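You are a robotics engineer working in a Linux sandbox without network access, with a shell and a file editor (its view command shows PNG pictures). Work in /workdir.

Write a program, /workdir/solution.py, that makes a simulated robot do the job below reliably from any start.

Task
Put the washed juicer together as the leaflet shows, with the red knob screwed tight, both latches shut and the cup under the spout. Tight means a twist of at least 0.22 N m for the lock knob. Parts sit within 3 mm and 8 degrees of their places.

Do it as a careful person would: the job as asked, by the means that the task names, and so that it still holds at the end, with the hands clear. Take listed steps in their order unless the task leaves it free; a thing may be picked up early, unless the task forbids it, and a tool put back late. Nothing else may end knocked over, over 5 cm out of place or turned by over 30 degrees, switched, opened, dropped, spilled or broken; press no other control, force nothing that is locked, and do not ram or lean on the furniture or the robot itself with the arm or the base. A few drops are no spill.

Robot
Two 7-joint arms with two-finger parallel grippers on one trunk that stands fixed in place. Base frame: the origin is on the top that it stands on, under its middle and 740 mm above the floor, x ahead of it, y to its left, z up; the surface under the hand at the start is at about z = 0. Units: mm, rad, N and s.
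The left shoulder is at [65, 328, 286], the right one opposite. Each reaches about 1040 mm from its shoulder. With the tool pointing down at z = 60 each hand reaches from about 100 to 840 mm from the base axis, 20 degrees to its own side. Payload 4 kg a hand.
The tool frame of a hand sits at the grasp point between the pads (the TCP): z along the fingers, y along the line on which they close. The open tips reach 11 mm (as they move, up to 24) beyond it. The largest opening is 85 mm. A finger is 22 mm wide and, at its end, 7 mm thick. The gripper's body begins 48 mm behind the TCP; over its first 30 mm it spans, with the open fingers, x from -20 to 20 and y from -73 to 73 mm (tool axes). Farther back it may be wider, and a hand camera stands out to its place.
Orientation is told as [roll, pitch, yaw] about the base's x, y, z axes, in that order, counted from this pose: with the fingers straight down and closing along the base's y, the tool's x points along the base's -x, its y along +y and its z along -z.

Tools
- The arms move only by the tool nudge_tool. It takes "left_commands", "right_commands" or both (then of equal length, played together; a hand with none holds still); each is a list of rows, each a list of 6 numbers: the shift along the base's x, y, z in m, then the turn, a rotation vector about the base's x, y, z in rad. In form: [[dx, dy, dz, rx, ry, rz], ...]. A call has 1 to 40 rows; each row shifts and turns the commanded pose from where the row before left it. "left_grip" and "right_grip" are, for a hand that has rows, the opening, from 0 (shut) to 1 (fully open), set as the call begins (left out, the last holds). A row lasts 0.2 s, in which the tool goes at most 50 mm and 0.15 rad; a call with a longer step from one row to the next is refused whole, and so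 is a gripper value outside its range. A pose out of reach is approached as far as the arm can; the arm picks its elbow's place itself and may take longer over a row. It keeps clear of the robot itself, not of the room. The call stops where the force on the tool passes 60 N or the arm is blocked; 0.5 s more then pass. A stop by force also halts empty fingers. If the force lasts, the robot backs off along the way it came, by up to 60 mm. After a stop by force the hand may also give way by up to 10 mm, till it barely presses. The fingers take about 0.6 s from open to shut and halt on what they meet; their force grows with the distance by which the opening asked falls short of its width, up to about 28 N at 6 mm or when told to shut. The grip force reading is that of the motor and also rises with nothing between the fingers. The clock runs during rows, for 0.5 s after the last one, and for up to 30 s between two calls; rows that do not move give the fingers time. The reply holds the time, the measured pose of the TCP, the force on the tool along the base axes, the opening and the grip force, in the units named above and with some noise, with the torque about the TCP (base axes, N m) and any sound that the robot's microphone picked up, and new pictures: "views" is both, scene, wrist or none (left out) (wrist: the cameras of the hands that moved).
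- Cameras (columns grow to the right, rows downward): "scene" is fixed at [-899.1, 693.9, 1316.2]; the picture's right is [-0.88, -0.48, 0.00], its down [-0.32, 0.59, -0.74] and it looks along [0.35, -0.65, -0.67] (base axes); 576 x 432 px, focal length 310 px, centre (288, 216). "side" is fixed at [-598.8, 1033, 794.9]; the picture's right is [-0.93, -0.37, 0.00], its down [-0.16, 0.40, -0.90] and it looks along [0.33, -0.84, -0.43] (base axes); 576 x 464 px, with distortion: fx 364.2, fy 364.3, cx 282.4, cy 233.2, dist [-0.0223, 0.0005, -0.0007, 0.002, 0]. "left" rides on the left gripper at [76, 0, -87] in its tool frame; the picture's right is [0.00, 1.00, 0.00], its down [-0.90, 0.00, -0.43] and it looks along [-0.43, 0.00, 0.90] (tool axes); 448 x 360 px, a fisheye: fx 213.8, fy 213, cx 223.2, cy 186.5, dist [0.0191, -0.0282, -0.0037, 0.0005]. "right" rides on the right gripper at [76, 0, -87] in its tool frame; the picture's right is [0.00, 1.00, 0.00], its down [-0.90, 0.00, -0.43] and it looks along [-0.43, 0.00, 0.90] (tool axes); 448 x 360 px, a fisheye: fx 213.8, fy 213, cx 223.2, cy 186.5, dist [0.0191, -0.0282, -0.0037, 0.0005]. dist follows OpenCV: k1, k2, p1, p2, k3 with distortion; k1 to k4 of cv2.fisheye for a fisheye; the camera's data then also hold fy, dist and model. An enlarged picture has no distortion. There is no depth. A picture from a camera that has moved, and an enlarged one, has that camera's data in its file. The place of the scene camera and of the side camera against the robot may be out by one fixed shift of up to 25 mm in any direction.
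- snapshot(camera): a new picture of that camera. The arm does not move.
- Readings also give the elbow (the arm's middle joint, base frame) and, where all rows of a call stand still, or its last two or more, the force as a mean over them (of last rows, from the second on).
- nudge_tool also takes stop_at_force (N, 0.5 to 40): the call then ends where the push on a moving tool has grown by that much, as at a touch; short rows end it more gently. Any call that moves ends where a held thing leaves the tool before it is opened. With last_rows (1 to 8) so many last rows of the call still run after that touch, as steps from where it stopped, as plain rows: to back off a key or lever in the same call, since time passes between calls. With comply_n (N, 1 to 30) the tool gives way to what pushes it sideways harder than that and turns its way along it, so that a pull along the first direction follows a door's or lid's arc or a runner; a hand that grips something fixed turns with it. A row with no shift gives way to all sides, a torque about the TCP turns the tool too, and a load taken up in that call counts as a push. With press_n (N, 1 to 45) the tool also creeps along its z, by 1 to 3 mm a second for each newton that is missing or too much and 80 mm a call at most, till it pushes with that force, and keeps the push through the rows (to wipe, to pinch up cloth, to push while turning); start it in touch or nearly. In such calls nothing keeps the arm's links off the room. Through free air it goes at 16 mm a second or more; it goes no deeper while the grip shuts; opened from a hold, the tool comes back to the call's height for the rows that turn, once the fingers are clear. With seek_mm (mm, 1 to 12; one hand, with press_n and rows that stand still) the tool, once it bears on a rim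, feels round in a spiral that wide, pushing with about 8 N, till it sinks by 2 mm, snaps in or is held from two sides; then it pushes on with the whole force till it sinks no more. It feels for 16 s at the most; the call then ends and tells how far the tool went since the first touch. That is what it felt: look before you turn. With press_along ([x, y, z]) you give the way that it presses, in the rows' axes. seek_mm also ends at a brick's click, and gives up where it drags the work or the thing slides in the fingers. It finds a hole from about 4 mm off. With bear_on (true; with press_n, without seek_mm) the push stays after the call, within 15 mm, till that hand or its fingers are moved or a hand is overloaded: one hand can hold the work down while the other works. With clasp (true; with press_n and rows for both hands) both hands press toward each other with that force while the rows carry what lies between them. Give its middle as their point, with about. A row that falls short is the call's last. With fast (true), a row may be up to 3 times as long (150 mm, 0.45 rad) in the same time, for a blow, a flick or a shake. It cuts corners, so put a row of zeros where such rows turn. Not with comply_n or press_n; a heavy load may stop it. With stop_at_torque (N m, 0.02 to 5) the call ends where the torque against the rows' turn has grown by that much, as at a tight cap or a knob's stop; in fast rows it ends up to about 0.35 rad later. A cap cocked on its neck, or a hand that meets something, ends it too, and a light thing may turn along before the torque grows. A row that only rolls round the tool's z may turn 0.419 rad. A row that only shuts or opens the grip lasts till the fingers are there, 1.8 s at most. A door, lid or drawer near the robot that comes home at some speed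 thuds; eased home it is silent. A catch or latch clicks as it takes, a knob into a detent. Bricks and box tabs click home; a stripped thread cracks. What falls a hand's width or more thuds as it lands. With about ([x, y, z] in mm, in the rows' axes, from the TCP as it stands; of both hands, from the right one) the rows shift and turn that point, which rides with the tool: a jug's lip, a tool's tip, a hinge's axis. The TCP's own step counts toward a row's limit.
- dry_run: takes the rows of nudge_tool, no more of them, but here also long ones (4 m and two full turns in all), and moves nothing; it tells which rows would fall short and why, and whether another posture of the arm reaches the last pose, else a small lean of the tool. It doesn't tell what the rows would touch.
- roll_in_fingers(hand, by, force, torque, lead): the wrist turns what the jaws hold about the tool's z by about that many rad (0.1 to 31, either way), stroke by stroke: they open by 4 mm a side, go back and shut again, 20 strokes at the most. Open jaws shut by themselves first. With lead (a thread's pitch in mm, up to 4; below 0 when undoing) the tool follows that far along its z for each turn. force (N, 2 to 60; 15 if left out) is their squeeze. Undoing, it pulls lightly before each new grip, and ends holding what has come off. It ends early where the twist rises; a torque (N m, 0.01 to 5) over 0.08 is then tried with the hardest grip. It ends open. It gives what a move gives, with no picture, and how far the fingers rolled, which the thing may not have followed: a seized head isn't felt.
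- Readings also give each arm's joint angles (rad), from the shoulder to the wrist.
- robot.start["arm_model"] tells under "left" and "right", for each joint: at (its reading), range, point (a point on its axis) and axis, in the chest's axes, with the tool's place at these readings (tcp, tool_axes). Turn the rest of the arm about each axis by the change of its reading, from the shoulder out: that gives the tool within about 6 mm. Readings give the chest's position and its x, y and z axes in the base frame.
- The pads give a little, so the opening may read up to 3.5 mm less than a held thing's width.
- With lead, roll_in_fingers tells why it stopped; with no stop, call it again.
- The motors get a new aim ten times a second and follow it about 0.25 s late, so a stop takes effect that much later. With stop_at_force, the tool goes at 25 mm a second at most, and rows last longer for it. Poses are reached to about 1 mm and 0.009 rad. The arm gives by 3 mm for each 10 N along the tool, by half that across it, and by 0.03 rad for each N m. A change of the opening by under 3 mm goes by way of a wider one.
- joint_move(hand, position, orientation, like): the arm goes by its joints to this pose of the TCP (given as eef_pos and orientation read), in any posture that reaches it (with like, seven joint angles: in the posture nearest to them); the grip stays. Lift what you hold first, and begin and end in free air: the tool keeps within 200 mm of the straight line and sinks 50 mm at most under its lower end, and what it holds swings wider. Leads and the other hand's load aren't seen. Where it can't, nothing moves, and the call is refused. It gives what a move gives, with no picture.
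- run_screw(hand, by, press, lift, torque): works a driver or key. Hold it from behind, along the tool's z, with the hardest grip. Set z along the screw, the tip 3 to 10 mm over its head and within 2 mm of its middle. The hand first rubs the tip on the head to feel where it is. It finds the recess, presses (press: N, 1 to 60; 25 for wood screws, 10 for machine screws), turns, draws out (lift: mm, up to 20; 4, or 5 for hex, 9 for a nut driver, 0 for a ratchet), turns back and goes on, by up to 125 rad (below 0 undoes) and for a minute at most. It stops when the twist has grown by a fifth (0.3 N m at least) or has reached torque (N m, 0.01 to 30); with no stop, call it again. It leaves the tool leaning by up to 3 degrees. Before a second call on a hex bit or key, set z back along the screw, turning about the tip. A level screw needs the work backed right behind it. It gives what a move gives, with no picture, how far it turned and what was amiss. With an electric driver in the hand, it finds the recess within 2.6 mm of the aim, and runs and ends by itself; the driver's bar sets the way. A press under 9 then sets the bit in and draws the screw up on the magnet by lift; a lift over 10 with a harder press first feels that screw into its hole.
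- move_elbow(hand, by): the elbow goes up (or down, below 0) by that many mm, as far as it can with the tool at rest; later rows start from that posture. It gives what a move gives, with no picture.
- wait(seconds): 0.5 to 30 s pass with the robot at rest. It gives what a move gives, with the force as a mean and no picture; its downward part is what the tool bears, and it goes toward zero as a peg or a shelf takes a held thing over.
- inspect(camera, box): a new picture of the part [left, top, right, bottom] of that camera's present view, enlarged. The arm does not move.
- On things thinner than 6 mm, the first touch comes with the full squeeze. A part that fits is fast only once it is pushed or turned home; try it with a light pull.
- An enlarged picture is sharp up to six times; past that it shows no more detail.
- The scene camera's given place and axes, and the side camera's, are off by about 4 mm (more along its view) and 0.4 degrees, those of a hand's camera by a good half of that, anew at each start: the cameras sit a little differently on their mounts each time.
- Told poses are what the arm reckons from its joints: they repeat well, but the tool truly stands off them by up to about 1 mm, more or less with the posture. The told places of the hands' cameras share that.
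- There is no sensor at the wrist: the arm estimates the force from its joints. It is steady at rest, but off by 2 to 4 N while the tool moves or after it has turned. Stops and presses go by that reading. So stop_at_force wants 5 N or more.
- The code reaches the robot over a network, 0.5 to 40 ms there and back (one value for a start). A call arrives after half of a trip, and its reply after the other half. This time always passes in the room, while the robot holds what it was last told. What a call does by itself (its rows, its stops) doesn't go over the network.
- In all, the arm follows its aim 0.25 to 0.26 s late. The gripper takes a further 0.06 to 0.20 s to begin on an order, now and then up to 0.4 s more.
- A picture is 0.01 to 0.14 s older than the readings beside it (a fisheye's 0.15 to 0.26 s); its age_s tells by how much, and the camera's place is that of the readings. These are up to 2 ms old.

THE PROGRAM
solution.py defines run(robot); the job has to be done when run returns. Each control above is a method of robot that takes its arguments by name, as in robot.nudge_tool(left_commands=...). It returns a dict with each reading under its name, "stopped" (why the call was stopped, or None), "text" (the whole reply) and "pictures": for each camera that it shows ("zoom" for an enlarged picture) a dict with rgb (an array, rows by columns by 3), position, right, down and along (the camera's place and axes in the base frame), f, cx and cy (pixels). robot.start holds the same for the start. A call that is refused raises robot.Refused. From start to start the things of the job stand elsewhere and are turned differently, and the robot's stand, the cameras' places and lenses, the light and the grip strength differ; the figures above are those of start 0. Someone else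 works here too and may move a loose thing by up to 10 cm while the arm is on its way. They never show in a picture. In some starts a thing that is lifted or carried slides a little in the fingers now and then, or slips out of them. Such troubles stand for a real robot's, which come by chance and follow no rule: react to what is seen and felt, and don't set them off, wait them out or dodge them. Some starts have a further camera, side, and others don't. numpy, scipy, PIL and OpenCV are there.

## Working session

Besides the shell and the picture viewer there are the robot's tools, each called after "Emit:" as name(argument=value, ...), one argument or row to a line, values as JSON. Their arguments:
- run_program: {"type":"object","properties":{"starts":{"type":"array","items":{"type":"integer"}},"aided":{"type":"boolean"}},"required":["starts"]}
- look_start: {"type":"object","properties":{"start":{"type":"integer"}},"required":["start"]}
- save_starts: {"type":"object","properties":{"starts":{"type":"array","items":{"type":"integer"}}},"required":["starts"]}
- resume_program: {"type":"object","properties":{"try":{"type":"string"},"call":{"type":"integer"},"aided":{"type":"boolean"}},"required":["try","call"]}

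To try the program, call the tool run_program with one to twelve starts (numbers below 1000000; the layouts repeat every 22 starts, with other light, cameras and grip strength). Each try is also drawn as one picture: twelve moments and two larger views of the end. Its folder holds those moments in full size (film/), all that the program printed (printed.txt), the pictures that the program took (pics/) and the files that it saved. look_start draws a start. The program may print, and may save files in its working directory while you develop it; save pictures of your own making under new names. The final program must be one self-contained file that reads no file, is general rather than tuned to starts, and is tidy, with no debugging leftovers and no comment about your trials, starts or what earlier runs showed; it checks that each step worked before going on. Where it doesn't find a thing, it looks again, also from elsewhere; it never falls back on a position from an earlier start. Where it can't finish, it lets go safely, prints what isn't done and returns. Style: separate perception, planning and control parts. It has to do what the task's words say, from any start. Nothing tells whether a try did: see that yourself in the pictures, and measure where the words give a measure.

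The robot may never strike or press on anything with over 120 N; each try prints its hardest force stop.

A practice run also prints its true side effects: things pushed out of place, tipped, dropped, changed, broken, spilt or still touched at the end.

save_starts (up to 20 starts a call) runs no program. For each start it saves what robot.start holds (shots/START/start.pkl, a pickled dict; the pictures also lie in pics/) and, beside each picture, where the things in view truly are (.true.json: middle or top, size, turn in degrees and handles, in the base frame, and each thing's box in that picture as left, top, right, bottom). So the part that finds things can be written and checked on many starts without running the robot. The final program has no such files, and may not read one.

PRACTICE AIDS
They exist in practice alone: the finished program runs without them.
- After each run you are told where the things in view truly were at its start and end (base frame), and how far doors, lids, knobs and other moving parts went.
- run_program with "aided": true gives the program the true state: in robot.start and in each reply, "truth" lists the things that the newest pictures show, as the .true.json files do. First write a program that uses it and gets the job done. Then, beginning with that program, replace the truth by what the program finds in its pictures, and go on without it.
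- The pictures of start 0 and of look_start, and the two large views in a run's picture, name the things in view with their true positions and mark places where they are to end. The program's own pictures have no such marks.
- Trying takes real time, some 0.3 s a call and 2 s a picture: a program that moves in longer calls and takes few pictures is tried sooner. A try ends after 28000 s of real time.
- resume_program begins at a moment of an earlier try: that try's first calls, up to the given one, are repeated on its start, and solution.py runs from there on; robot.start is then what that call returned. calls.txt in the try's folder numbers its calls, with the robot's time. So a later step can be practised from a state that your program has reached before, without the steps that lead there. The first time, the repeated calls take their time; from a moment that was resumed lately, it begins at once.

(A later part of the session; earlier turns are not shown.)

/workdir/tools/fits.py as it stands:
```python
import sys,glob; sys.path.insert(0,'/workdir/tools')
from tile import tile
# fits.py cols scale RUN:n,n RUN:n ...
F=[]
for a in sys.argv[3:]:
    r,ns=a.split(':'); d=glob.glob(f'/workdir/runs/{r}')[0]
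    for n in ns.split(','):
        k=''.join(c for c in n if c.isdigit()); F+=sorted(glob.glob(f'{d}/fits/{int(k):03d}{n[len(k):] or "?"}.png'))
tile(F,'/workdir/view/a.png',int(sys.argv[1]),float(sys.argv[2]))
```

```bash
cd /workdir; python3 tools/fits.py 3 1 027_start129:43,48,49; cat src/e_search.py
```

```text
from d_vision import *

# ======================================================================================
# Perception, part 2: finding a shape near where it is expected
# ======================================================================================


def grid(counts):
    return np.stack(np.meshgrid(*(np.arange(-n, n + 1) for n in counts), indexing="ij"), -1).astype(float)


def likely_poses(views, shape, pose, span, swing, others, about, keep=3):
    """The poses that suit the views best, within `span` mm and `swing` rad in the x-y plane of `about`."""
    traces = [t for t in (Trace(v, shape, pose, others, 5.0, 90) for v in views) if len(t)]
    if not traces:
        return []
    held = inverse(about) @ pose
    lever = max(np.linalg.norm(apply(held, t.points)[:, :2], axis=1).mean() for t in traces)
    pixel = min(t.view.scale(apply(pose, t.points.mean(0))) for t in traces)

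    def poses(moves):
        out = np.tile(np.eye(4), (len(moves), 1, 1))
        out[:, :3, :3], out[:, :2, 3] = axis_turns(2, moves[:, 2] / lever), moves[:, :2]
        return about @ out @ held

    def merit(moves, step):
        chunks = np.array_split(moves, len(moves) // 400 + 1)
        return np.concatenate([sum(t.response(poses(chunk), round(0.45 * step / pixel, 1)).sum(-1) for t in traces)
                               for chunk in chunks])

    step = max(span / 7, swing * lever / 10, 3 * pixel)
    moves = grid([math.ceil(span / step)] * 2 + [math.ceil(swing * lever / step)]) * step
    merits = merit(moves.reshape(-1, 3), step).reshape(moves.shape[:-1])
    peaks = merits == ndimage.maximum_filter(merits, 3)
    best = moves[peaks][np.argsort(-merits[peaks])[:keep]]
    while step > 3 * pixel:
        step /= 2
        around = grid((2, 2, 2 if swing else 0)).reshape(-1, 3) * step
        best = [move + around[merit(move + around, step).argmax()] for move in best]
    return list(poses(np.array(best)))


Finding = collections.namedtuple("Finding", "pose score points")
CERTAIN, SURE, LIKELY, DOUBTFUL, FAINT = 0.85, 0.7, 0.52, 0.4, 0.3
STANDING = (5, 5, 0.7, 0.004, 0.004, 0.1)
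LYING = (5, 5, 1.0, 0.025, 0.025, 0.1)
IN_FINGERS = (2.5, 2.5, 0.6, 0.02, 0.03, 0.08)
TWISTED = (2.0, 1.0, 1.5, 0.03, 0.04, 0.06)


def locate(views, shape, pose, span, swing, loose, others=None, about=None, enough=SURE):
    """The best fit of the shape around `pose`; see `likely_poses` and `fit`."""
    about = pose if about is None else about
    best = Finding(pose, 0.0, 0)
    for start in likely_poses(views, shape, pose, span, swing, others, about):
        if best.score < enough and (not best.points or gap(start, best.pose)[0] > 1.0):
            found = fit(views, shape, start, loose, others, about=start @ inverse(pose) @ about)
            best = max(best, Finding(found, *agreement(views, shape, found, others)), key=lambda finding: finding.score)
    return best


# ======================================================================================
# Perception, part 3: finding things anywhere on the table
# ======================================================================================

CELL = 2.5
LEVEL = 8.0


def level_edges(view, known):
    """The view's edges as they would run on a level plane, times their weight, and that weight."""
    field = view.field(0)
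    angle = np.arctan2(field[..., 1], field[..., 0]) / 2
    u, v = ((np.indices(view.size[::-1])[::-1] - view.centre[:, None, None]) / view.f).astype(np.float32)
    axes = view.pose[:3, :3].astype(np.float32)
    across = np.dstack([np.cos(angle), np.sin(angle), -u * np.cos(angle) - v * np.sin(angle)]) @ axes[:2].T
    doubled = 2 * np.arctan2(across[..., 1], across[..., 0])
    steepness = -(axes[2, 0] * u + axes[2, 1] * v + axes[2, 2]) / np.sqrt(1 + u * u + v * v)
    weight = np.clip(steepness - 0.3, 0, 1) ** 2 * (1 - cv2.dilate(view.covered(np.concatenate([known, view.blockers])), None, iterations=3))
    blur = CELL * view.f / view.eye[2]
    strength = np.hypot(field[..., 0], field[..., 1]) * weight * math.sqrt(1 + blur * blur / 2.5)
    return cv2.GaussianBlur(np.dstack([strength * np.cos(doubled), strength * np.sin(doubled), weight]), (0, 0), blur)


@functools.lru_cache(maxsize=None)
def top_edges(shape):
    """Points on the edges that show from above, and the way that each runs."""
    corners = shape.triangles.reshape(-1, 3)
    reach = np.abs(corners[:, :2]).max() * 1.4
    above = View(dict(rgb=np.zeros((200, 200, 3), np.uint8), f=100 * 1500 / reach, cx=100, cy=100,
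                      position=(0, 0, 1500), right=(1, 0, 0), down=(0, -1, 0), along=(0, 0, -1)))
    trace = Trace(above, shape, np.eye(4), step=0.5, most=5000)
    keep = np.flatnonzero(np.abs(trace.along[:, 2]) < 0.85)
    keep = keep[np.linspace(0, len(keep) - 1, 110).astype(int)]
    return trace.points[keep], np.arctan2(trace.along[keep, 1], trace.along[keep, 0])


class Overview:
    """The edges of many views, laid on level planes over a patch of the table, with known things left out."""

    def __init__(self, views, low, high, known):
        self.views, self.low = views, np.array(low, float)
        self.count = np.ceil((np.array(high) - low) / CELL).astype(int)
        self.layers = [(view, level_edges(view, known)) for view in views]
        self._levels = {}

    def level(self, number):
        """The two halves of the edge field on one level, each indexed by x and y."""
        if number not in self._levels:
            plane = np.array([[0, CELL, self.low[0]], [CELL, 0, self.low[1]], [0, 0, number * LEVEL], [0, 0, 1]])
            total = np.zeros((*self.count, 3), np.float32)
            for view, layer in self.layers:
                lens = np.array([[view.f, 0, view.centre[0]], [0, view.f, view.centre[1]], [0, 0, 1]])
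                total += cv2.warpPerspective(layer, lens @ inverse(view.pose)[:3] @ plane, tuple(self.count[::-1]),
                                             flags=cv2.INTER_LINEAR | cv2.WARP_INVERSE_MAP)
            self._levels[number] = np.moveaxis(total[..., :2] / (total[..., 2:] + 0.05), -1, 0).astype(np.float16, order="C")
        return self._levels[number].astype(np.float32)

    def candidates(self, shape, period, most, yaws=None):
        """The upright poses at which the shape's edges are borne out best."""
        points, headings = top_edges(shape)
        lever = np.linalg.norm(points[:, :2], axis=1).mean()
        stride = 2 if lever > 55 else 1
        if yaws is None:
            yaws = np.linspace(0, period, math.ceil(period * lever / (1.6 * CELL * stride)) or 1, endpoint=False)
        pad = int(np.linalg.norm(points[:, :2], axis=1).max() / CELL / stride) + 2
        numbers = np.round(points[:, 2] / LEVEL).astype(int)
        numbers = np.where(numbers > 18, numbers // 4 * 4 + 1, numbers)
        fields = {n: [np.pad(cv2.blur(plane, (stride * 2 - 1,) * 2)[::stride, ::stride], pad) for plane in self.level(n)]
                  for n in set(numbers)}
        rows, columns = -(-self.count // stride)
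        best, best_yaw = np.full((rows, columns), -np.inf, np.float32), np.zeros((rows, columns), np.float32)
        for yaw in yaws:
            total = np.zeros_like(best)
            cells = np.round(apply(turn(z=yaw), points)[:, :2] / CELL / stride).astype(int) + pad
            for (i, j), number, heading in zip(cells, numbers, 2 * (headings + yaw)):
                for plane, share in zip(fields[number], (-math.cos(heading), -math.sin(heading))):
                    cv2.scaleAdd(plane[i:i + rows, j:j + columns], share, total, total)
            best_yaw[total > best] = yaw
            best = np.maximum(best, total)
        peaks = np.argwhere(best == ndimage.maximum_filter(best, int(lever / CELL / stride) + 3))
        peaks = peaks[np.argsort(-best[tuple(peaks.T)])[:most]]
        return np.array([upright(*(self.low + peak * CELL * stride), 0, best_yaw[tuple(peak)]) for peak in peaks])

    def clutter(self, known):
        """Points on low things that no known footprint accounts for."""
        busy = (cv2.blur((np.hypot(*self.level(1)) > 0.75).astype(np.float32), (5, 5)) > 0.35).astype(np.uint8)
        explained = np.zeros_like(busy)
        for outline in known:
            cv2.fillConvexPoly(explained, ((outline - self.low) / CELL).astype(np.int32)[..., ::-1].copy(), 1)
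        busy[cv2.dilate(explained, None, iterations=9) > 0] = 0
        spots = self.low + 2 * CELL * np.argwhere(busy[::2, ::2])
        return np.concatenate([ring(spots, z) for z in (4, 14, 24)])


def unlikeness(seen, tint):
    """0 to 1: how far a colour is from the tint, which may show paler or deeper."""
    off = np.linalg.norm(seen - np.outer(np.linspace(0.7, 2.7, 21), tint), axis=1).min()
    return 1 - math.exp(-(off / 0.11) ** 2)


def locate_resting(view, part, pose, span, others):
    """The best fit of a part that may have slid and turned on the table."""
    turns = bool(part.period) or math.sin(tilt_of(pose)) > 0.3
    swing = min(span * 1.3 / part.radius, 0.3) if turns else 0
    loose = np.multiply(STANDING if is_upright(pose) else LYING, (1, 1, 1, 1, 1, turns))
    return locate([view], part.shape, pose, span, swing, loose, others, shift(*apply(pose, part.middle)[:2]))


def tinted(view, part, found):
    """The finding, with a lower score if its colour is wrong or its badge looks no greener than the rest."""
    body = None if part.tint is None else view.tint(part.shape.solid(found.pose))
    if body is None:
        return found
    unlike = unlikeness(body, part.tint)
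    if part.badge is not None and unit(view.eye - found.pose[:3, 3]) @ found.pose[:3, 2] > 0.3:
        badge = view.tint(part.badge.solid(found.pose))
        unlike = max(unlike, 0.5 if badge is None else min(1 - (body[0] - badge[0]) / 0.03, 1))
    return found._replace(score=found.score * (1 - 0.5 * unlike))


def evidence(found):
    """How many more points speak for a finding than against it; in doubt, a part is taken to stand upright."""
    return (2 * found.score - 1 + 0.15 * is_upright(found.pose)) * found.points


def keyed(view, part, pose, others):
    """The pose, turned about the part's axis to where the view bears out its key."""
    if part.key is None or not is_upright(pose):
        return pose
    poses = [pose @ turn(z=angle) for angle in np.linspace(-part.period / 2, part.period / 2, 21)]
    best = max(poses, key=lambda option: Trace(view, part.key, option, others, 2.0).response(option, 1.0).sum())
    return fit([view], part.key, best, (0, 0, 0, 0, 0, 0.05), others, (3, 2))


def recognise(views, part, start, others):
    """Fits the part around `start` in each view by itself, as cameras may disagree, and pools what they tell."""
    middle = apply(start, part.middle)
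    views = [view for view in views if view.inside(view.project(middle), -0.3 * part.radius / view.scale(middle))]
    findings = [tinted(view, part, locate_resting(view, part, start, 9, others)) for view in views]
    skin = part.shape.skin(8.0)
    samples = [apply(f.pose, skin[::len(skin) // 80 + 1]) for f in findings]
    shown = [(view.inside(view.project(spots)) & ~view.hidden(spots, others)).mean() for view, spots in zip(views, samples)]
    weights = [f.score ** 3 * f.points * share ** 3 for f, share in zip(findings, shown)]
    points = sum(f.points for f in findings)
    if not sum(weights):
        return Finding(start, 0.0, points)
    x, y, change, score = np.average([(*f.pose[:2, 3], yaw_of(f.pose @ inverse(start)), f.score) for f in findings], 0, weights)
    trust = points / (points + 6) * min(0.5 + sum(shown), 1)
    return Finding(frame((x, y, start[2, 3]), rot(UP * change) @ start[:3, :3]), score * trust, points)


def footprint(shape, pose):
    return cv2.convexHull(apply(pose, shape.triangles.reshape(-1, 3))[:, :2].astype(np.float32))


def search(overview, part, rest, things, plausible, yaws=None):
    """The likeliest place of the part in that rest among the known things; `plausible` rates poses from 0 to 1."""
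    solids = np.concatenate([shape.solid(pose) for shape, pose in things])
    taken = [footprint(shape, pose) for shape, pose in things if shape not in (LATCH, MOTOR.shape, MAST)]
    best, tries = Finding(None, LIKELY - 0.03, 0), max(6, round(750 / part.radius))
    starts = overview.candidates(rest.shape, rest.period, 80, yaws) @ rest.pose
    for start in sorted(starts, key=lambda pose: plausible(pose) < 0.82):
        middle = apply(start, part.middle)
        vacant = all(cv2.pointPolygonTest(outline, middle[:2].tolist(), True) < -10 for outline in taken)
        if tries and vacant and best.score < min(SURE, plausible(start)):
            near = np.linalg.norm(solids[:, 0, :2] - middle[:2], axis=1) < part.radius + 330
            found = max((recognise(overview.views, part, pose, solids[near]) for pose in part.look_alikes(start)),
                        key=lambda finding: finding.score)
            found = found._replace(score=found.score * plausible(start))
            best = found if found.score > best.score + 0.03 else best
            tries -= 1
    return best


def locate_held(view, part, pose, tool):
    """The best fit of a part in the fingers, where it may have slid, swung or twisted; a wide swing needs good evidence."""
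    pads = tool @ turn(x=math.pi / 2)
    unmoved = fit([view], part.shape, pose, IN_FINGERS, reaches=(12, 8, 5, 3, 2, 1.5), about=pads)
    best = Finding(unmoved, *agreement([view], part.shape, unmoved))
    for span, swing, about, loose in ((5, 0.1, pads, IN_FINGERS), (3, 0.14, tool, TWISTED), (16, 0.55, pads, IN_FINGERS)):
        if best.score < CERTAIN:
            start = best.pose if best.score > DOUBTFUL and about is tool else pose
            again = locate([view], part.shape, start, span, swing, loose, about=about, enough=CERTAIN)
            best = again if again.score > best.score + 0.03 + 0.3 * gap(again.pose, best.pose)[1] else best
    return best


def locate_seated(views, part, seat, others):
    """The best fit of a part at its seat, or short of it on the way in."""
    loose = (*part.play, 0.03, 0.03, 0.04 if part.period else 0)
    way_out = np.eye(3)[part.play.argmax()] * (-1 if part is DRAWER else 1)
    best = Finding(seat, 0.0, 0)
    for short in (0, 4, 8, 13, 19):
        if best.score < CERTAIN:
            pose = fit(views, part.shape, seat @ shift(*short * way_out), loose, others, (7, 4, 2.5, 1.5))
            found = Finding(pose, *agreement(views, part.shape, pose, others))
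            best = found if found.score > best.score + 0.04 else best
    return best
```

View /workdir/view/a.png

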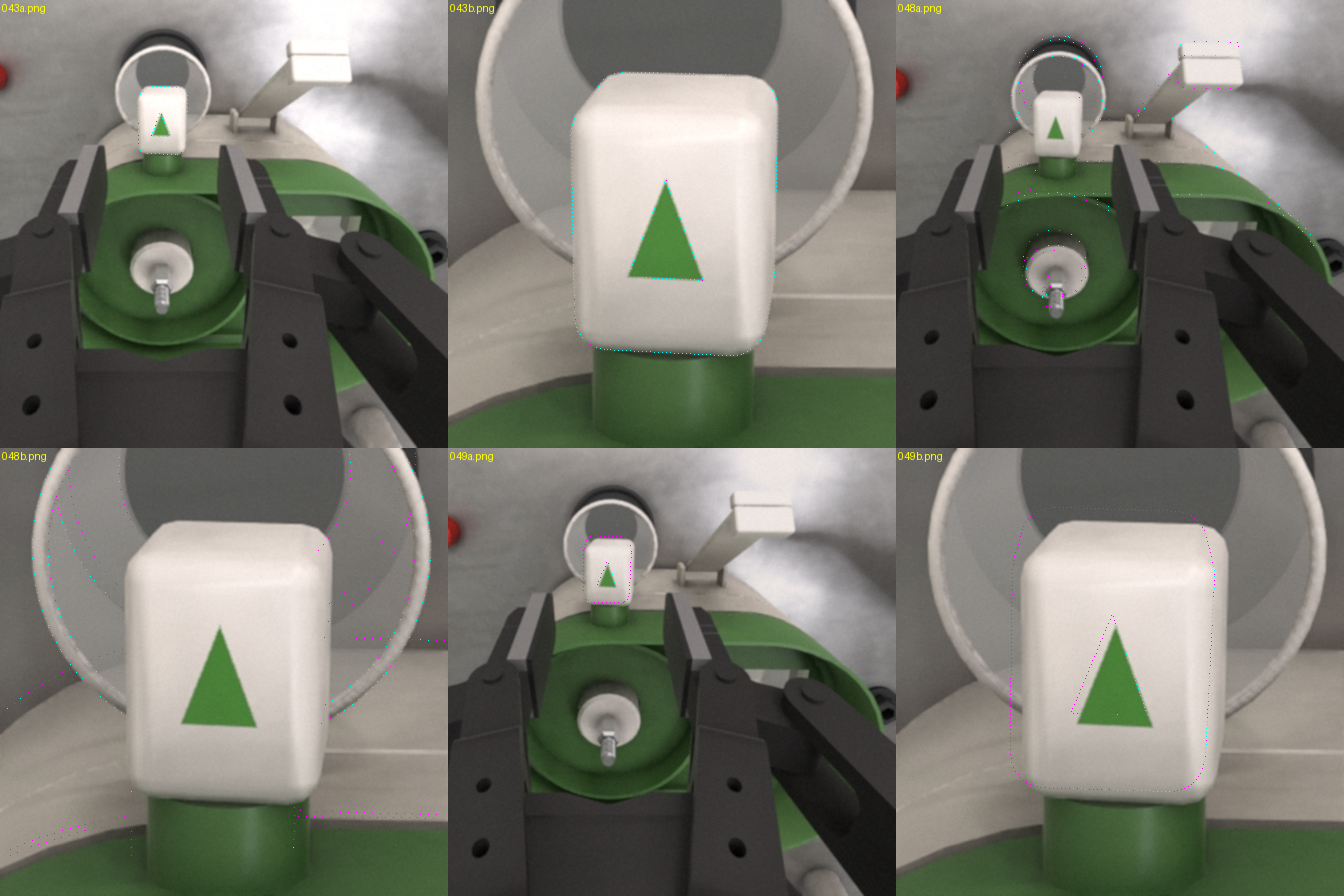

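```bash
cd /workdir; cat src/d_vision.py
```

```text
from c_models import *

# ======================================================================================
# Perception, part 1: pictures, and fitting a shape's edges to them
# ======================================================================================

FAINT_EDGE = 0.07


def camera_pose(picture):
    axes = np.column_stack([picture["right"], picture["down"], picture["along"]])
    u, _, vt = np.linalg.svd(axes)
    return frame(picture["position"], u @ vt)


class View:
    """An enlarged picture, which has no distortion, with the place of its camera."""

    def __init__(self, picture, mount=None, blockers=None):
        self.rgb = np.asarray(picture["rgb"])
        self.f, self.centre = float(picture["f"]), np.array([picture["cx"], picture["cy"]], float)
        self.told = camera_pose(picture)
        self.mount = np.eye(4) if mount is None else mount
        self.blockers = np.zeros((0, 3, 3)) if blockers is None else blockers
        self.size = np.array(self.rgb.shape[1::-1])

    @property
    @functools.lru_cache(maxsize=6)
    def tone(self):
        return cv2.GaussianBlur(np.sqrt(self.rgb.astype(np.float32) + 8), (0, 0), 0.7)

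    @property
    def pose(self):
        return self.told @ self.mount

    @property
    def eye(self):
        return self.pose[:3, 3]

    def local(self, points):
        return apply(inverse(self.pose), points)

    def pixels(self, local):
        return self.f * local[..., :2] / np.maximum(local[..., 2:], 1e-3) + self.centre

    def project(self, points):
        return self.pixels(self.local(points))

    def inside(self, pixels, margin=3):
        return ((pixels > margin) & (pixels < self.size - 1 - margin)).all(-1)

    def scale(self, point):
        """Millimetres to a pixel at that point."""
        return max(self.local(point)[2], 20.0) / self.f

    def hidden(self, points, triangles, slack=0.8):
        """Which points lie behind any of the triangles or behind the hand."""
        faces = self.local(np.concatenate([triangles, self.blockers]))
        faces = faces[(faces[..., 2] > 1).all(1)]
        local = self.local(points)
        out = np.zeros(len(points), bool)
        if not len(faces) or not len(points):
            return out
        corner, spot = self.pixels(faces), self.pixels(local)
        side = np.roll(corner, -1, 1) - corner
        area = side[:, 0, 0] * side[:, 1, 1] - side[:, 0, 1] * side[:, 1, 0]
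        low, high = corner.min(1), corner.max(1)
        keep = (area < -1e-6) & (low < spot.max(0)).all(1) & (high > spot.min(0)).all(1)
        corner, side, area, low, high, faces = (a[keep] for a in (corner, side, area, low, high, faces))
        x, y = spot[:, :1], spot[:, 1:]
        p, t = np.nonzero((x >= low[:, 0]) & (x <= high[:, 0]) & (y >= low[:, 1]) & (y <= high[:, 1]))
        offset = spot[p, None] - corner[t]
        share = (side[t, :, 0] * offset[..., 1] - side[t, :, 1] * offset[..., 0]) / area[t, None]
        depth = 1 / np.maximum((share / faces[t][:, [2, 0, 1], 2]).sum(1), 1e-9)
        out[p[(share >= 0).all(1) & (depth < local[p, 2] - slack)]] = True
        return out

    def covered(self, triangles):
        """1 for each pixel that any of the triangles covers, else 0."""
        faces = self.local(triangles)
        corners = self.pixels(faces[(faces[..., 2] > 5).all(1)])
        corners = corners[(corners.max(1) > 0).all(1) & (corners.min(1) < self.size).all(1)]
        mask = np.zeros(self.size[::-1], np.uint8)
        for corner in np.round(corners).astype(np.int32):
            cv2.fillConvexPoly(mask, corner, 1)
        return mask

    def tint(self, triangles):
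        """How much redder than green, and how much greener than blue, the triangles look; None if unseen."""
        depth = cv2.distanceTransform(self.covered(triangles), cv2.DIST_L2, 3) * (1 - self.covered(self.blockers))
        if not depth.any():
            return None
        colour = np.median(self.rgb[depth > min(2, 0.6 * depth.max())], axis=0)
        return -np.diff(colour) / (colour.sum() + 10)

    @functools.lru_cache(maxsize=14)
    def field(self, blur):
        """Edge direction as a doubled angle, with a length of 1 on a clear edge and 0 on a plain face."""
        if blur:
            return cv2.GaussianBlur(self.field(0), (0, 0), blur) * math.sqrt(1 + blur * blur / 2.5)
        gx, gy = (cv2.Sobel(self.tone, cv2.CV_32F, *order, scale=1 / 8) for order in ((1, 0), (0, 1)))
        xx, yy, xy = (gx * gx).mean(2), (gy * gy).mean(2), (gx * gy).mean(2)
        return np.dstack([xx - yy, 2 * xy]) / (xx + yy + FAINT_EDGE ** 2)[..., None]


def lookup(image, pixels):
    """The image at fractional pixels, zero outside it."""
    flat = np.ascontiguousarray(pixels.reshape(-1, 2), np.float32)
    flat = np.concatenate([flat, np.zeros((-len(flat) % 1024 or 1024, 2), np.float32)]).reshape(-1, 1024, 2)
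    values = cv2.remap(image, flat, None, cv2.INTER_LINEAR)
    return values.reshape(-1, *image.shape[2:])[:pixels.size // 2].reshape(pixels.shape[:-1] + image.shape[2:])


class Trace:
    """Points on those edges of a shape that one view should show, in the shape's own frame."""

    def __init__(self, view, shape, pose, others=None, step=4.0, most=700):
        self.view = view
        index = shape.outline(apply(inverse(pose), view.eye))
        local = view.local(apply(pose, shape.edges[index]))
        ahead = (local[..., 2] > 5).all(1)
        index, ends = index[ahead], view.pixels(local[ahead])
        length = np.linalg.norm(ends[:, 1] - ends[:, 0], axis=1)
        total = np.r_[0, np.cumsum(length)]
        at = np.arange(0.5, total[-1], step)
        which = np.searchsorted(total, at) - 1
        edge, share = index[which], (at - total[which]) / length[which]
        along = shape.edges[edge, 1] - shape.edges[edge, 0]
        points = shape.edges[edge, 0] + share[:, None] * along
        keep = np.flatnonzero(view.inside(view.project(apply(pose, points))))
        keep = keep[::len(keep) // (2 * most) + 1]
        self.framed = len(keep)
        solid = shape.solid(pose)
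        keep = keep[~view.hidden(apply(pose, points[keep]), solid if others is None else np.concatenate([solid, others]))]
        self.edge, self.share = edge[keep], share[keep]
        self.points, self.along = points[keep], unit(along[keep])

    def __len__(self):
        return len(self.points)

    def drawn(self, poses):
        """Camera coordinates, pixels and edge normals of the points, for one pose or many."""
        relative = inverse(self.view.pose) @ poses
        turned = np.swapaxes(relative[..., :3, :3], -1, -2)
        local, along = self.points @ turned + relative[..., None, :3, 3], self.along @ turned
        tangent = unit(along[..., :2] * local[..., 2:] - local[..., :2] * along[..., 2:])
        return local, self.view.pixels(local), tangent[..., ::-1] * (1, -1)

    def response(self, poses, blur=0):
        """How well the picture bears out each point: 1 on an edge that runs its way."""
        _, pixels, normal = self.drawn(poses)
        field = lookup(self.view.field(blur), pixels)
        x, y = normal[..., 0], normal[..., 1]
        return field[..., 0] * (x * x - y * y) + field[..., 1] * 2 * x * y

    def measure(self, pose, reach):
        """For each point: how far off the picture's edge lies along its normal, and how plain it is."""
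        local, pixels, normal = self.drawn(pose)
        count = int(math.ceil(reach)) + 2
        steps = np.arange(-count, count + 1)
        sideways = np.array([-1.5, 0, 1.5])[:, None, None] * (normal[:, ::-1] * (1, -1))[:, None, None]
        line = pixels[:, None, None] + steps[:, None] * normal[:, None, None] + sideways
        profile = lookup(self.view.tone, np.clip(line, 0, self.view.size - 1)).mean(1)
        slope = np.sqrt(((profile[:, 2:] - profile[:, :-2]) ** 2).mean(2)) / 2
        before, here, after = slope[:, :-2], slope[:, 1:-1], slope[:, 2:]
        where = steps[2:-2] + 0.5 * (before - after) / np.minimum(before - 2 * here + after, -1e-6)
        plain = here ** 2 / (here ** 2 + 0.06 ** 2)
        merit = ((here >= before) & (here > after)) * plain * here ** 0.3 * np.exp(-1.2 * np.minimum((where / reach) ** 2, 9))
        best = (np.arange(len(self)), merit.argmax(1))
        found = merit[best] > 1e-3
        return local, normal, np.where(found, where[best], 0), plain[best] * found

    def support(self, pose, within=1.3):
        """For each point, 0 to 1: whether an edge of its direction lies right there."""
        _, _, offset, plain = self.measure(pose, 2.0)
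        return (np.abs(offset) < within) * np.clip(self.response(pose) * 2, 0, 1) * (plain > 0.15)


def twist(vector):
    return frame(vector[:3], rot(vector[3:]))


def fit(views, shape, pose, loose, others=None, reaches=(5, 3, 2, 1.5), about=None, mount_loose=None, step=4.0):
    """Moves `pose` till the shape's edges lie on those of the views.

    `loose` tells how far the pose may be out, as three shifts and three turns in the frame `about`.
    With `mount_loose` the camera's seat on the hand, which the views share, is corrected as well.
    """
    about = pose if about is None else about
    held = inverse(about) @ pose
    spread = np.maximum(np.r_[loose, np.zeros(6) if mount_loose is None else mount_loose], 1e-6)
    state, mount = np.zeros(12), views[0].mount.copy()
    for reach in reaches:
        traces = [t for t in (Trace(v, shape, pose, others, step) for v in views) if len(t)]
        if not traces:
            break
        for _ in range(2):
            rows, offsets, weights = [], [], []
            base = about @ twist(state[:6])
            for trace in traces:
                local, normal, offset, plain = trace.measure(pose, reach)
                depth = local[:, 2:]
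                pull = trace.view.f / depth * np.hstack([normal, -(normal * local[:, :2] / depth).sum(1, keepdims=True)])
                own = pull @ (inverse(trace.view.pose) @ base)[:3, :3]
                rows.append(np.hstack([own, np.cross(apply(held, trace.points), own), -pull, -np.cross(local, pull)]))
                offsets.append(offset)
                weights.append(plain)
            rows, offsets, weights = np.vstack(rows) * spread, np.concatenate(offsets), np.concatenate(weights)
            change = np.zeros(12)
            for width in (reach, reach * 0.6, reach * 0.4):
                weight = weights / (1 + ((offsets - rows @ change) / width) ** 2) ** 2 * 0.5
                change = np.linalg.solve((rows.T * weight) @ rows + np.eye(12), (rows.T * weight) @ offsets - state / spread)
            state += change * spread
            pose = about @ twist(state[:6]) @ held
            if mount_loose is not None:
                views[0].mount[:] = mount @ twist(state[6:])
    return pose


def agreement(views, shape, pose, others=None):
    """The share of the shape's visible edges that the views bear out, and how many points tell so."""
    traces = [t for t in (Trace(v, shape, pose, others) for v in views) if len(t)]
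    votes = np.concatenate([t.support(pose) for t in traces] + [np.zeros(0)])
    return (float(votes.mean()) if len(votes) else 0.0), len(votes)
```

```bash
cd /workdir; sed -n 1,420p src/f_planning.py
```

```text
from e_search import *

# ======================================================================================
# Planning, part 1: what the arms reach and what they keep clear of
# ======================================================================================

SWIVELS = np.radians([0, 20, -20, 40, -40, 60, -60])
LEAST_MARGIN = np.array([0.1, 0.1, 0.1, 0.08, 0.1, 0.06, 0.2])
LEAST_BEND = 0.3
MAST_BALLS = np.array([(0, 0, z, 20) for z in range(120, 800, 30)] + [(30, 0, 900, 95)], float)


class Arm:
    """One arm, taken as a ball shoulder, an elbow and a ball wrist."""

    def __init__(self, start, hand):
        model = start["arm_model"][hand]
        chest = frame(start["chest position"], np.array(start["chest axes"]).T)
        self.limits = np.array(model["range"])
        carried, self.joints = chest, []
        for reading, point, axis in zip(model["at"], model["point"], model["axis"]):
            self.joints.append((apply(carried, point), unit(carried[:3, :3] @ axis)))
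            carried = carried @ frame(point, rot(-reading * unit(axis))) @ shift(*-np.array(point))
        self.stretched = carried @ frame(model["tcp"], np.array(model["tool_axes"]).T)
        self.signs = np.sign([axis[1] + axis[2] for _, axis in self.joints])
        heights = [point[2] for point, _ in self.joints[1::2]] + [self.stretched[2, 3]]
        self.shoulder = np.array([*self.joints[0][0][:2], heights[0]])
        self.upper, self.fore, self.hand = np.diff(heights)

    def forward(self, postures):
        """The tool's pose and the elbow for each row of joint angles."""
        carried = [np.eye(4)]
        for angles, (point, axis) in zip(postures.T, self.joints):
            hinge = np.tile(np.eye(4), (len(angles), 1, 1))
            hinge[:, :3, :3] = rot(np.outer(angles, axis))
            carried.append(carried[-1] @ shift(*point) @ hinge @ shift(*-point))
        return carried[-1] @ self.stretched, (carried[3] @ shift(*self.joints[3][0]))[:, :3, 3]

    def bearing(self, point):
        return math.atan2(point[1] - self.shoulder[1], point[0] - self.shoulder[0])

    def postures(self, tools):
        """Joint angles and elbows for each tool pose and each swivel of the elbow."""
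        wrist = tools[:, :3, 3] - self.hand * tools[:, :3, 2] - self.shoulder
        span = np.linalg.norm(wrist, axis=1)
        line = unit(wrist)
        side = unit(np.cross(UP, line))
        lift = np.arccos(np.clip((self.upper ** 2 + span ** 2 - self.fore ** 2) / (2 * self.upper * span), -1, 1))
        outward = np.cos(SWIVELS)[:, None] * np.cross(line, side)[:, None] + np.sin(SWIVELS)[:, None] * side[:, None]
        upper = (np.cos(lift)[:, None] * line)[:, None] + np.sin(lift)[:, None, None] * outward
        fore = unit(wrist[:, None] - self.upper * upper)
        heading = np.arctan2(line[:, 1], line[:, 0])[:, None]
        q1 = heading + wrap(np.arctan2(upper[..., 1], upper[..., 0]) - heading, math.pi)
        q2 = np.arctan2(upper[..., 0] * np.cos(q1) + upper[..., 1] * np.sin(q1), upper[..., 2])
        axes = axis_turns(2, q1) @ axis_turns(1, q2)
        fore = np.einsum("nkji,nkj->nki", axes, fore)
        q3, q4 = np.arctan2(fore[..., 1], fore[..., 0]), np.arccos(np.clip(fore[..., 2], -1, 1))
        axes = axes @ axis_turns(2, q3) @ axis_turns(1, q4)
        rest = np.swapaxes(axes, -1, -2) @ (tools[:, :3, :3] @ self.stretched[:3, :3].T)[:, None]
        q5, q7 = np.arctan2(rest[..., 1, 2], rest[..., 0, 2]), np.arctan2(rest[..., 2, 1], -rest[..., 2, 0])
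        q6 = np.arccos(np.clip(rest[..., 2, 2], -1, 1))
        return np.stack([wrap(q1), q2, q3, q4, q5, q6, q7], -1) * self.signs, self.shoulder + self.upper * upper

    def balls(self, tools, elbows):
        """The upper arm, forearm and hand as rows of x, y, z and radius; six, five and seven of them."""
        wrist = tools[..., :3, 3] - self.hand * tools[..., :3, 2]
        camera = tools[..., :3, :3] @ (62, 0, -135) + tools[..., :3, 3]
        tcp = tools[..., :3, 3]
        rows = [(self.shoulder + s * (elbows - self.shoulder), 58) for s in np.linspace(0.15, 1, 6)]
        rows += [(elbows + s * (wrist - elbows), 52) for s in np.linspace(0.2, 1, 5)]
        rows += [(wrist + s * (tcp - wrist), r) for s, r in ((0.17, 48), (0.34, 46), (0.5, 46), (0.66, 50), (0.8, 60), (0.97, 30))]
        rows += [(camera, 48)]
        return np.stack([np.concatenate([np.broadcast_to(p, elbows.shape), np.full(elbows.shape[:-1] + (1,), r)], -1)
                         for p, r in rows], -2)

    def room(self, tools, elbows, obstacles):
        """The arm's gap to the obstacles, or that of its hand to its upper arm."""
        balls = self.balls(tools, elbows).astype(np.float32)
        return np.minimum(ball_gap(balls[..., :14, :], obstacles.astype(np.float32)), ball_gap(balls[..., 11:, :], balls[..., :4, :]))

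    def options(self, tools, obstacles):
        """For each tool pose and each swivel: how awkward the posture is (infinite if out of reach), and that posture."""
        angles, elbows = self.postures(tools)
        margin = np.minimum(angles - self.limits[:, 0], self.limits[:, 1] - angles) - LEAST_MARGIN
        margin[..., 3] = np.minimum(margin[..., 3], angles[..., 3] - LEAST_BEND)
        room = self.room(tools[:, None], elbows, obstacles)
        cost = 1.5 * np.exp(-np.maximum(margin, 0) / 0.15).sum(-1) + 3 * np.exp(-np.maximum(room, 0) / 20) + 1.5 * SWIVELS ** 2
        cost[(margin < 0).any(-1) | (room < 5)] = np.inf
        return cost, angles


def ball_gap(these, those):
    """The narrowest gap between two sets of balls."""
    a, b = these[..., :, None, :], those[..., None, :, :]
    apart = np.sqrt(sum((a[..., k] - b[..., k]) ** 2 for k in range(3)))
    return (apart - a[..., 3] - b[..., 3]).min((-1, -2))


FAR_ENOUGH = 25.0


def hand_clearance(tools, opening, cloud, enough=FAR_ENOUGH):
    """For each tool pose, the distance from the hand to the nearest point of the cloud, up to `enough`."""
    poses, sizes = (array.astype(np.float32) for array in hand_boxes(round(opening)))
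    corners = hand_corners(tools, opening)
    cloud = cloud[cloud[:, 2] > corners[..., 2].min() - enough]
    cloud = cloud[((cloud > corners.min((0, 1)) - enough) & (cloud < corners.max((0, 1)) + enough)).all(1)]
    out = np.full(len(tools), float(enough))
    for k, tool in enumerate(tools):
        x, y, z = inverse(tool)[:3].astype(np.float32) @ np.vstack([cloud.T, np.ones(len(cloud), np.float32)])
        x_, y = np.abs(x), np.abs(y)
        near = (y < 76 + enough) & (z < 25 + enough) & ((x_ < 20 + enough) | ((z < enough - 70) & (x_ < 102 + enough)))
        local = np.column_stack([x[near], y[near], z[near]])
        beyond = np.abs((local - poses[:, None, :3, 3]) @ poses[:, :3, :3]) - sizes[:, None]
        outside = np.maximum(np.maximum(beyond[..., 0], beyond[..., 1]), beyond[..., 2])
        near = outside < enough
        distance = np.linalg.norm(np.maximum(beyond[near], 0), axis=-1) + np.minimum(outside[near], 0)
        out[k] = distance.min(initial=enough)
    return out


@functools.lru_cache(maxsize=None)
def box_corners(opening):
    half = np.array([apply(pose, CUBE_CORNERS * size) for pose, size in zip(*hand_boxes(opening))])
    return np.concatenate([half, half * (1, -1, 1)], 1).reshape(-1, 3)


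def hand_corners(tools, opening):
    """The corners of the hand's boxes at each tool pose; the first 32 are those of the fingers."""
    tools = np.asarray(tools)
    return box_corners(round(opening)) @ np.swapaxes(tools[:, :3, :3], 1, 2) + tools[:, None, :3, 3]


def glide(poses, step=12.0):
    """The poses with more in between, no farther apart than `step` mm or its worth in turning."""
    out = [poses[0]]
    for a, b in zip(poses, poses[1:]):
        distance, angle = gap(a, b)
        count = max(1, math.ceil(max(distance, 320 * angle) / step))
        out += [between(a, b, (k + 1) / count) for k in range(count)]
    return np.array(out)


class Scene:
    """Where things are believed to be."""

    def __init__(self, arms):
        self.arms = arms
        self.things = {"mast": (MAST, np.eye(4))}
        self.things.update({f"{hand} foot": (ARM_FOOT, shift(*arm.shoulder[:2])) for hand, arm in arms.items()})
        self.clutter = np.zeros((0, 3))
        self.table, self.wall = None, math.inf
        self.idle, self.busy = {}, None
        self.assembly = [MOTOR.name]

    def put(self, part, pose):
        self.things[part.name] = (part.shape, pose)

    def take(self, part):
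        self.things.pop(part.name, None)

    def pose(self, part):
        return self.things[part.name][1] if part.name in self.things else None

    def put_latch(self, side, angle):
        name = f"latch {side}"
        self.things[name] = (LATCH, self.pose(MOTOR) @ latch_pose(side, angle))
        self.assembly += [name] * (name not in self.assembly)

    def assembly_shape(self):
        """The juicer as built so far, in the motor unit's frame."""
        back = inverse(self.pose(MOTOR))
        return functools.reduce(Shape.__add__, (shape.moved(back @ pose) for shape, pose in map(self.things.get, self.assembly)))

    def move(self, part, pose):
        """Corrects a part's pose; the motor unit takes along what is built on it."""
        change = pose @ inverse(self.pose(part))
        for name in self.assembly if part is MOTOR else [part.name]:
            shape, old = self.things[name]
            self.things[name] = (shape, frame((change @ old)[:3, 3], rot(rotvec((change @ old)[:3, :3]))))

    def all_but(self, names):
        return [thing for name, thing in self.things.items() if name not in names]

    def solids(self, about, without):
        """The triangles of the things around a spot, but for those named."""
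        return np.concatenate([shape.solid(pose) for shape, pose in self.all_but(without)
                               if np.linalg.norm(pose[:2, 3] - about[:2]) < 330] + [np.zeros((0, 3, 3))])

    def seats(self, part):
        """The poses in which the part is home."""
        seat = self.pose(part.mate) @ part.seat
        return [upright(*seat[:3, 3], yaw_of(seat) + angle) for angle in part.turns()]

    def nearest_seat(self, part, pose):
        """The way of being home that is nearest to the pose."""
        seat = min(self.seats(part), key=lambda option: gap(option, pose)[1])
        return seat if part.period else upright(*seat[:3, 3], yaw_of(pose))

    def loose(self):
        """The parts that are not built in yet."""
        return [part for part in PARTS if part.name not in self.assembly]

    def sweep(self, part):
        """Forgets the clutter that lies where the part turns out to be."""
        outline = footprint(*self.things[part.name])
        self.clutter = self.clutter[[cv2.pointPolygonTest(outline, spot[:2].tolist(), True) < -25 for spot in self.clutter]]

    def footprints(self):
        return [footprint(*thing) for thing in self.things.values()]

    def mark_out_table(self):
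        """Takes what things stand on for the table, and the back of the farthest for the wall."""
        self.table = cv2.convexHull(np.concatenate(self.footprints()))
        self.wall = float(self.table[..., 0].max()) + 4

    def is_table(self, spot, margin):
        return cv2.pointPolygonTest(self.table, [*map(float, spot)], True) > margin

    def cloud(self, about, reach, without=None, spacing=3.0):
        """Points on everything within `reach` of the spot `about` on the table."""
        clouds = [self.clutter]
        for name, (shape, pose) in self.things.items():
            if name != without and np.linalg.norm(pose[:2, 3] - about[:2]) < reach + 250:
                clouds.append(apply(pose, shape.skin(spacing if shape not in (LEAFLET.shape, MAST, ARM_FOOT) else 8.0)))
        cloud = np.concatenate(clouds)
        return cloud[np.linalg.norm(cloud[:, :2] - about[:2], axis=1) < reach].astype(np.float32)

    def obstacles(self, hand):
        """The mast and the other arm, as balls."""
        return np.concatenate([MAST_BALLS, self.idle[other_hand(hand)]])

    def reach(self, hand, tools):
        """For each tool pose: how awkward the best posture is (infinite if there is none), and that posture."""
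        tools = np.asarray(tools).reshape(-1, 4, 4)
        _, first, index = np.unique(np.round(tools.reshape(-1, 16), 2) + 0.0, axis=0, return_index=True, return_inverse=True)
        cost, angles = map(np.concatenate, zip(*(self.arms[hand].options(tools[first[k:k + 200]], self.obstacles(hand))
                                                 for k in range(0, len(first), 200))))
        best = (index.ravel(), cost.argmin(1)[index.ravel()])
        return cost[best], angles[best]

    def posture_before(self, hand, tools):
        """The posture at the first tool pose that best serves the others too, or None."""
        cost, angles = self.arms[hand].options(np.array(tools), self.obstacles(hand))
        total = cost[0] + np.minimum(cost[1:], 30).sum(0)
        return angles[0, total.argmin()] if np.isfinite(total.min()) else None

    def room(self, tools, opening):
        """For each tool pose, how far the hand behind its fingers keeps from the table and the wall."""
        corners = hand_corners(tools, opening)[:, 32:]
        return np.minimum(corners[..., 2].min(1) - 3, self.wall - corners[..., 0].max(1))

    def clearance(self, tools, opening, cloud, enough=FAR_ENOUGH):
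        return np.minimum(hand_clearance(tools, opening, cloud, enough), self.room(tools, opening))

    def rest_pose(self, hand):
        arm = self.arms[hand]
        bearing = math.copysign(1.25, arm.shoulder[1])
        return frame((*(arm.shoulder + polar(380, bearing))[:2], 380), rot((0, 0, bearing + math.pi / 2)) @ TOOL_DOWN)

    def rest_balls(self, hand):
        tool = self.rest_pose(hand)
        return self.arms[hand].balls(tool, self.arms[hand].postures(tool[None])[1][0, 0])


class Transit:
    """A move from the tool pose `start` to `goal` that keeps `berth` clear. `load` is a cloud in the tool's frame."""

    def __init__(self, scene, hand, start, goal, opening, load, berth):
        self.scene, self.hand, self.arm = scene, hand, scene.arms[hand]
        self.ends, self.opening, self.load, self.berth = np.array([start, goal]), opening, load, berth
        self.cloud = scene.cloud(self.ends[:, :3, 3].mean(0), gap(start, goal)[0] / 2 + 450, spacing=8.0)
        self.tree = cKDTree(self.cloud)
        self.at_ends = self.clearance(self.ends)

    def clearance(self, tools):
        free = self.scene.clearance(tools, self.opening, self.cloud)
        if self.load is not None:
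            points = np.array([apply(tool, self.load) for tool in tools])
            near = self.tree.query(points, distance_upper_bound=FAR_ENOUGH)[0].min(1)
            free = np.minimum(free, np.minimum(near, points[..., 2].min(1)))
        return free

    def is_free(self, tools):
        """Whether the hand keeps well clear of everything, or near the ends as clear as it is there."""
        from_ends = np.linalg.norm(tools[:, None, :3, 3] - self.ends[:, :3, 3], axis=-1)
        needed = np.minimum((self.at_ends + 0.15 * from_ends).min(1) - 2, self.berth)
        return all((self.clearance(tools[k::5]) > needed[k::5]).all() for k in range(min(5, len(tools))))

    def way(self, posture, last_posture):
        """The shortest free way as tool poses and the postures for them, or None."""
        for tools in sorted(ways(self.arm, *self.ends, last_posture[6] - posture[6]), key=way_length):
            cost, postures = self.scene.reach(self.hand, tools[1:])
            cost[-1], postures[-1] = 0, last_posture
            usable = np.flatnonzero(np.isfinite(cost))
            if (len(usable) == len(cost) - usable[0] and usable[0] <= 3
                    and np.abs(np.diff(postures[usable, 6])).max(initial=0) < 2 and self.is_free(glide(tools, 22))):
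                return list(zip(tools[1:][usable], postures[usable]))
        return None

    def runs_straight(self, start, end):
        """Whether the joints may run evenly between two pairs of tool pose and posture."""
        shares = np.linspace(0, 1, 5 + int(np.abs(end[1] - start[1]).max() / 0.06))[:, None]
        tools, elbows = self.arm.forward(start[1] + shares * (end[1] - start[1]))
        places, chord = tools[:, :3, 3], start[0][:3, 3] + shares * (end[0][:3, 3] - start[0][:3, 3])
        places += (1 - shares) * (chord[0] - places[0]) + shares * (chord[-1] - places[-1])
        room = self.arm.room(tools, elbows, self.scene.obstacles(self.hand))
        return (np.linalg.norm(places - chord, axis=1).max() < 130 and places[:, 2].min() > chord[:, 2].min() - 25
                and room.min() > min(room[0], room[-1], 25) - 4 and self.is_free(tools))


def way_length(way):
    steps = np.diff(way[:, :3, 3], axis=0)
    return np.linalg.norm(steps, axis=1).sum() + 0.3 * np.abs(steps[:, 2]).sum()


def ways(arm, start, goal, roll):
    """Ways that swing round the arm's foot, low or high and tight or wide, while the last joint turns by `roll`."""
    ends = (start, goal)
    bearings = np.array([arm.bearing(end[:3, 3]) for end in ends])
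    radii = [np.linalg.norm(end[:2, 3] - arm.shoulder[:2]) for end in ends]
    yaws = np.array([yaw_of(end[:3, :3] @ TOOL_DOWN) for end in ends])
    leans = [rotvec(rot((0, 0, -yaw)) @ end[:3, :3] @ TOOL_DOWN) for yaw, end in zip(yaws, ends)]
    expected = bearings[1] - bearings[0] - arm.signs[6] * roll
    yaws[1] = yaws[0] + expected + wrap(yaws[1] - yaws[0] - expected)
    s = np.linspace(0, 1, 21)
    direct = [(None, 1.0)]
    raised = list(itertools.product((0, 50, 100, 170, 250), (0.2, 0.6)))
    turning = ((0, 1), (0.5, 1), (0, 0.5))
    for when, (rise, ramp), bulge, erect in itertools.product(turning, direct + raised, (0, 90, -90, 180, -180), (0, 1)):
        if rise is None:
            u, z = s, np.interp(s, (0, 1), (start[2, 3], goal[2, 3]))
        else:
            top = max(start[2, 3], goal[2, 3]) + rise
            u = np.clip((s - 0.1) / 0.8, 0, 1) if ramp < 0.5 else s
            z = np.interp(s, (0, ramp, max(ramp, 0.8), 1), (start[2, 3], top, top, goal[2, 3]))
        arch = np.sin(math.pi * u)
        places = polar(np.interp(u, (0, 1), radii) + bulge * arch ** 0.7, np.interp(u, (0, 1), bearings), z)
        lean = (leans[0] + np.outer(u, leans[1] - leans[0])) * (1 - erect * arch ** 0.7)[:, None]
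        way = np.tile(np.eye(4), (len(s), 1, 1))
        way[:, :3, 3] = places + (*arm.shoulder[:2], 0)
        way[:, :3, :3] = rot(np.outer(np.interp(u, when, yaws), UP)) @ rot(lean) @ TOOL_DOWN
        yield way


# ======================================================================================
# Planning, part 2: grasps
# ======================================================================================

PICK_LIFT = 95.0
CHANGE_OF_HANDS = 0.7
Pick = collections.namedtuple("Pick", "hand grasp opening lift")
Place = collections.namedtuple("Place", "target lead opening")
Meeting = collections.namedtuple("Meeting", "pose grasp opening release")
Move = collections.namedtuple("Move", "pick place home meeting", defaults=[None])


def tightness(clearance):
    return max(4 * math.exp(-clearance / 2.5) - 0.17, 0) if clearance > 0.7 else math.inf


def best_opening(scene, tools, grasp, spares, around):
    """The cost and the opening with which the fingers best pass along `tools`."""
    best = (math.inf, FULL_OPENING)
    for spare in sorted({min(spare, grasp.spare) for spare in spares}, reverse=True):
        free = scene.clearance(tools[:1], grasp.width + spare, around, 11)[0] - 1
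        if free > 0.7:
            free = min(free, scene.clearance(tools[1:], grasp.width + spare, around, 11).min() - 1)
        best = min(best, (tightness(min(free, spare / 2)), grasp.width + spare))
        if free > spare / 2 - 3 or free < 2 - spare / 2:
            break
    return best


def backed(tool, distances):
    return np.array([tool @ shift(z=-distance) for distance in distances])


def way_out(tool, far):
    """The poses in which the open hand leaves a part: back along the fingers, a little or `far`, then straight up."""
    back = backed(tool, (0, 10, 25, 45) if far else (0, 6))
    return np.array([*back, *(shift(z=z) @ back[-1] for z in (8, 20, 40, 65))])


def letting_go(scene, grasp, target, lead, around):
    """The cost of bringing the hand in along `lead` and out again, and the opening to let go with."""
    tool = target @ grasp.tool
    if hand_corners([tool], grasp.width)[0, :, 2].min() < 0.7:
        return math.inf, FULL_OPENING
    cost, opening = best_opening(scene, way_out(tool, not grasp.fits), grasp, (16, 9, 5), around)
    if np.isfinite(cost) and len(lead) > 1:
        way_in = glide([shift(*offset) @ tool for offset in lead] + [tool], 18)
        cost += tightness(scene.clearance(way_in, grasp.width, around, 11).min() - 1)
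    return cost, opening


def fallen_grasps(part, pose):
    """Pinches from above on a part that does not stand upright."""
    grasps = []
    for centre, closing, width, bite in part.waists:
        closing = pose[:3, :3] @ closing
        if abs(closing[2]) < 0.3:
            grasps += pinches(apply(pose, centre), closing, width, bite, 2.0, cost=10 * closing[2] ** 2, along=closing * closing[2] - UP)
    own = apply(pose, part.shape.skin())
    return makeshift(grasp._replace(tool=inverse(pose) @ grasp.tool) for grasp in grasps
                     if hand_clearance([grasp.tool], grasp.width + 5, own, 1.0)[0] > 0.5
                     and hand_corners([grasp.tool], grasp.width)[..., 2].min() > 0.7)


def likeness(grasp, other):
    distance, angle = gap(grasp.tool, other.tool)
    return 1.3 * math.exp(-(distance / 20) ** 2 - (angle / 0.6) ** 2)


class Handling:
    """Chooses how a part is taken from where it stands and brought to a target; it shuns grasps that `failed`."""

    def __init__(self, scene, part, pose, failed=()):
        self.scene, self.part, self.pose = scene, part, pose
        self.grasps = part.grasps if is_upright(pose) else fallen_grasps(part, pose)
```

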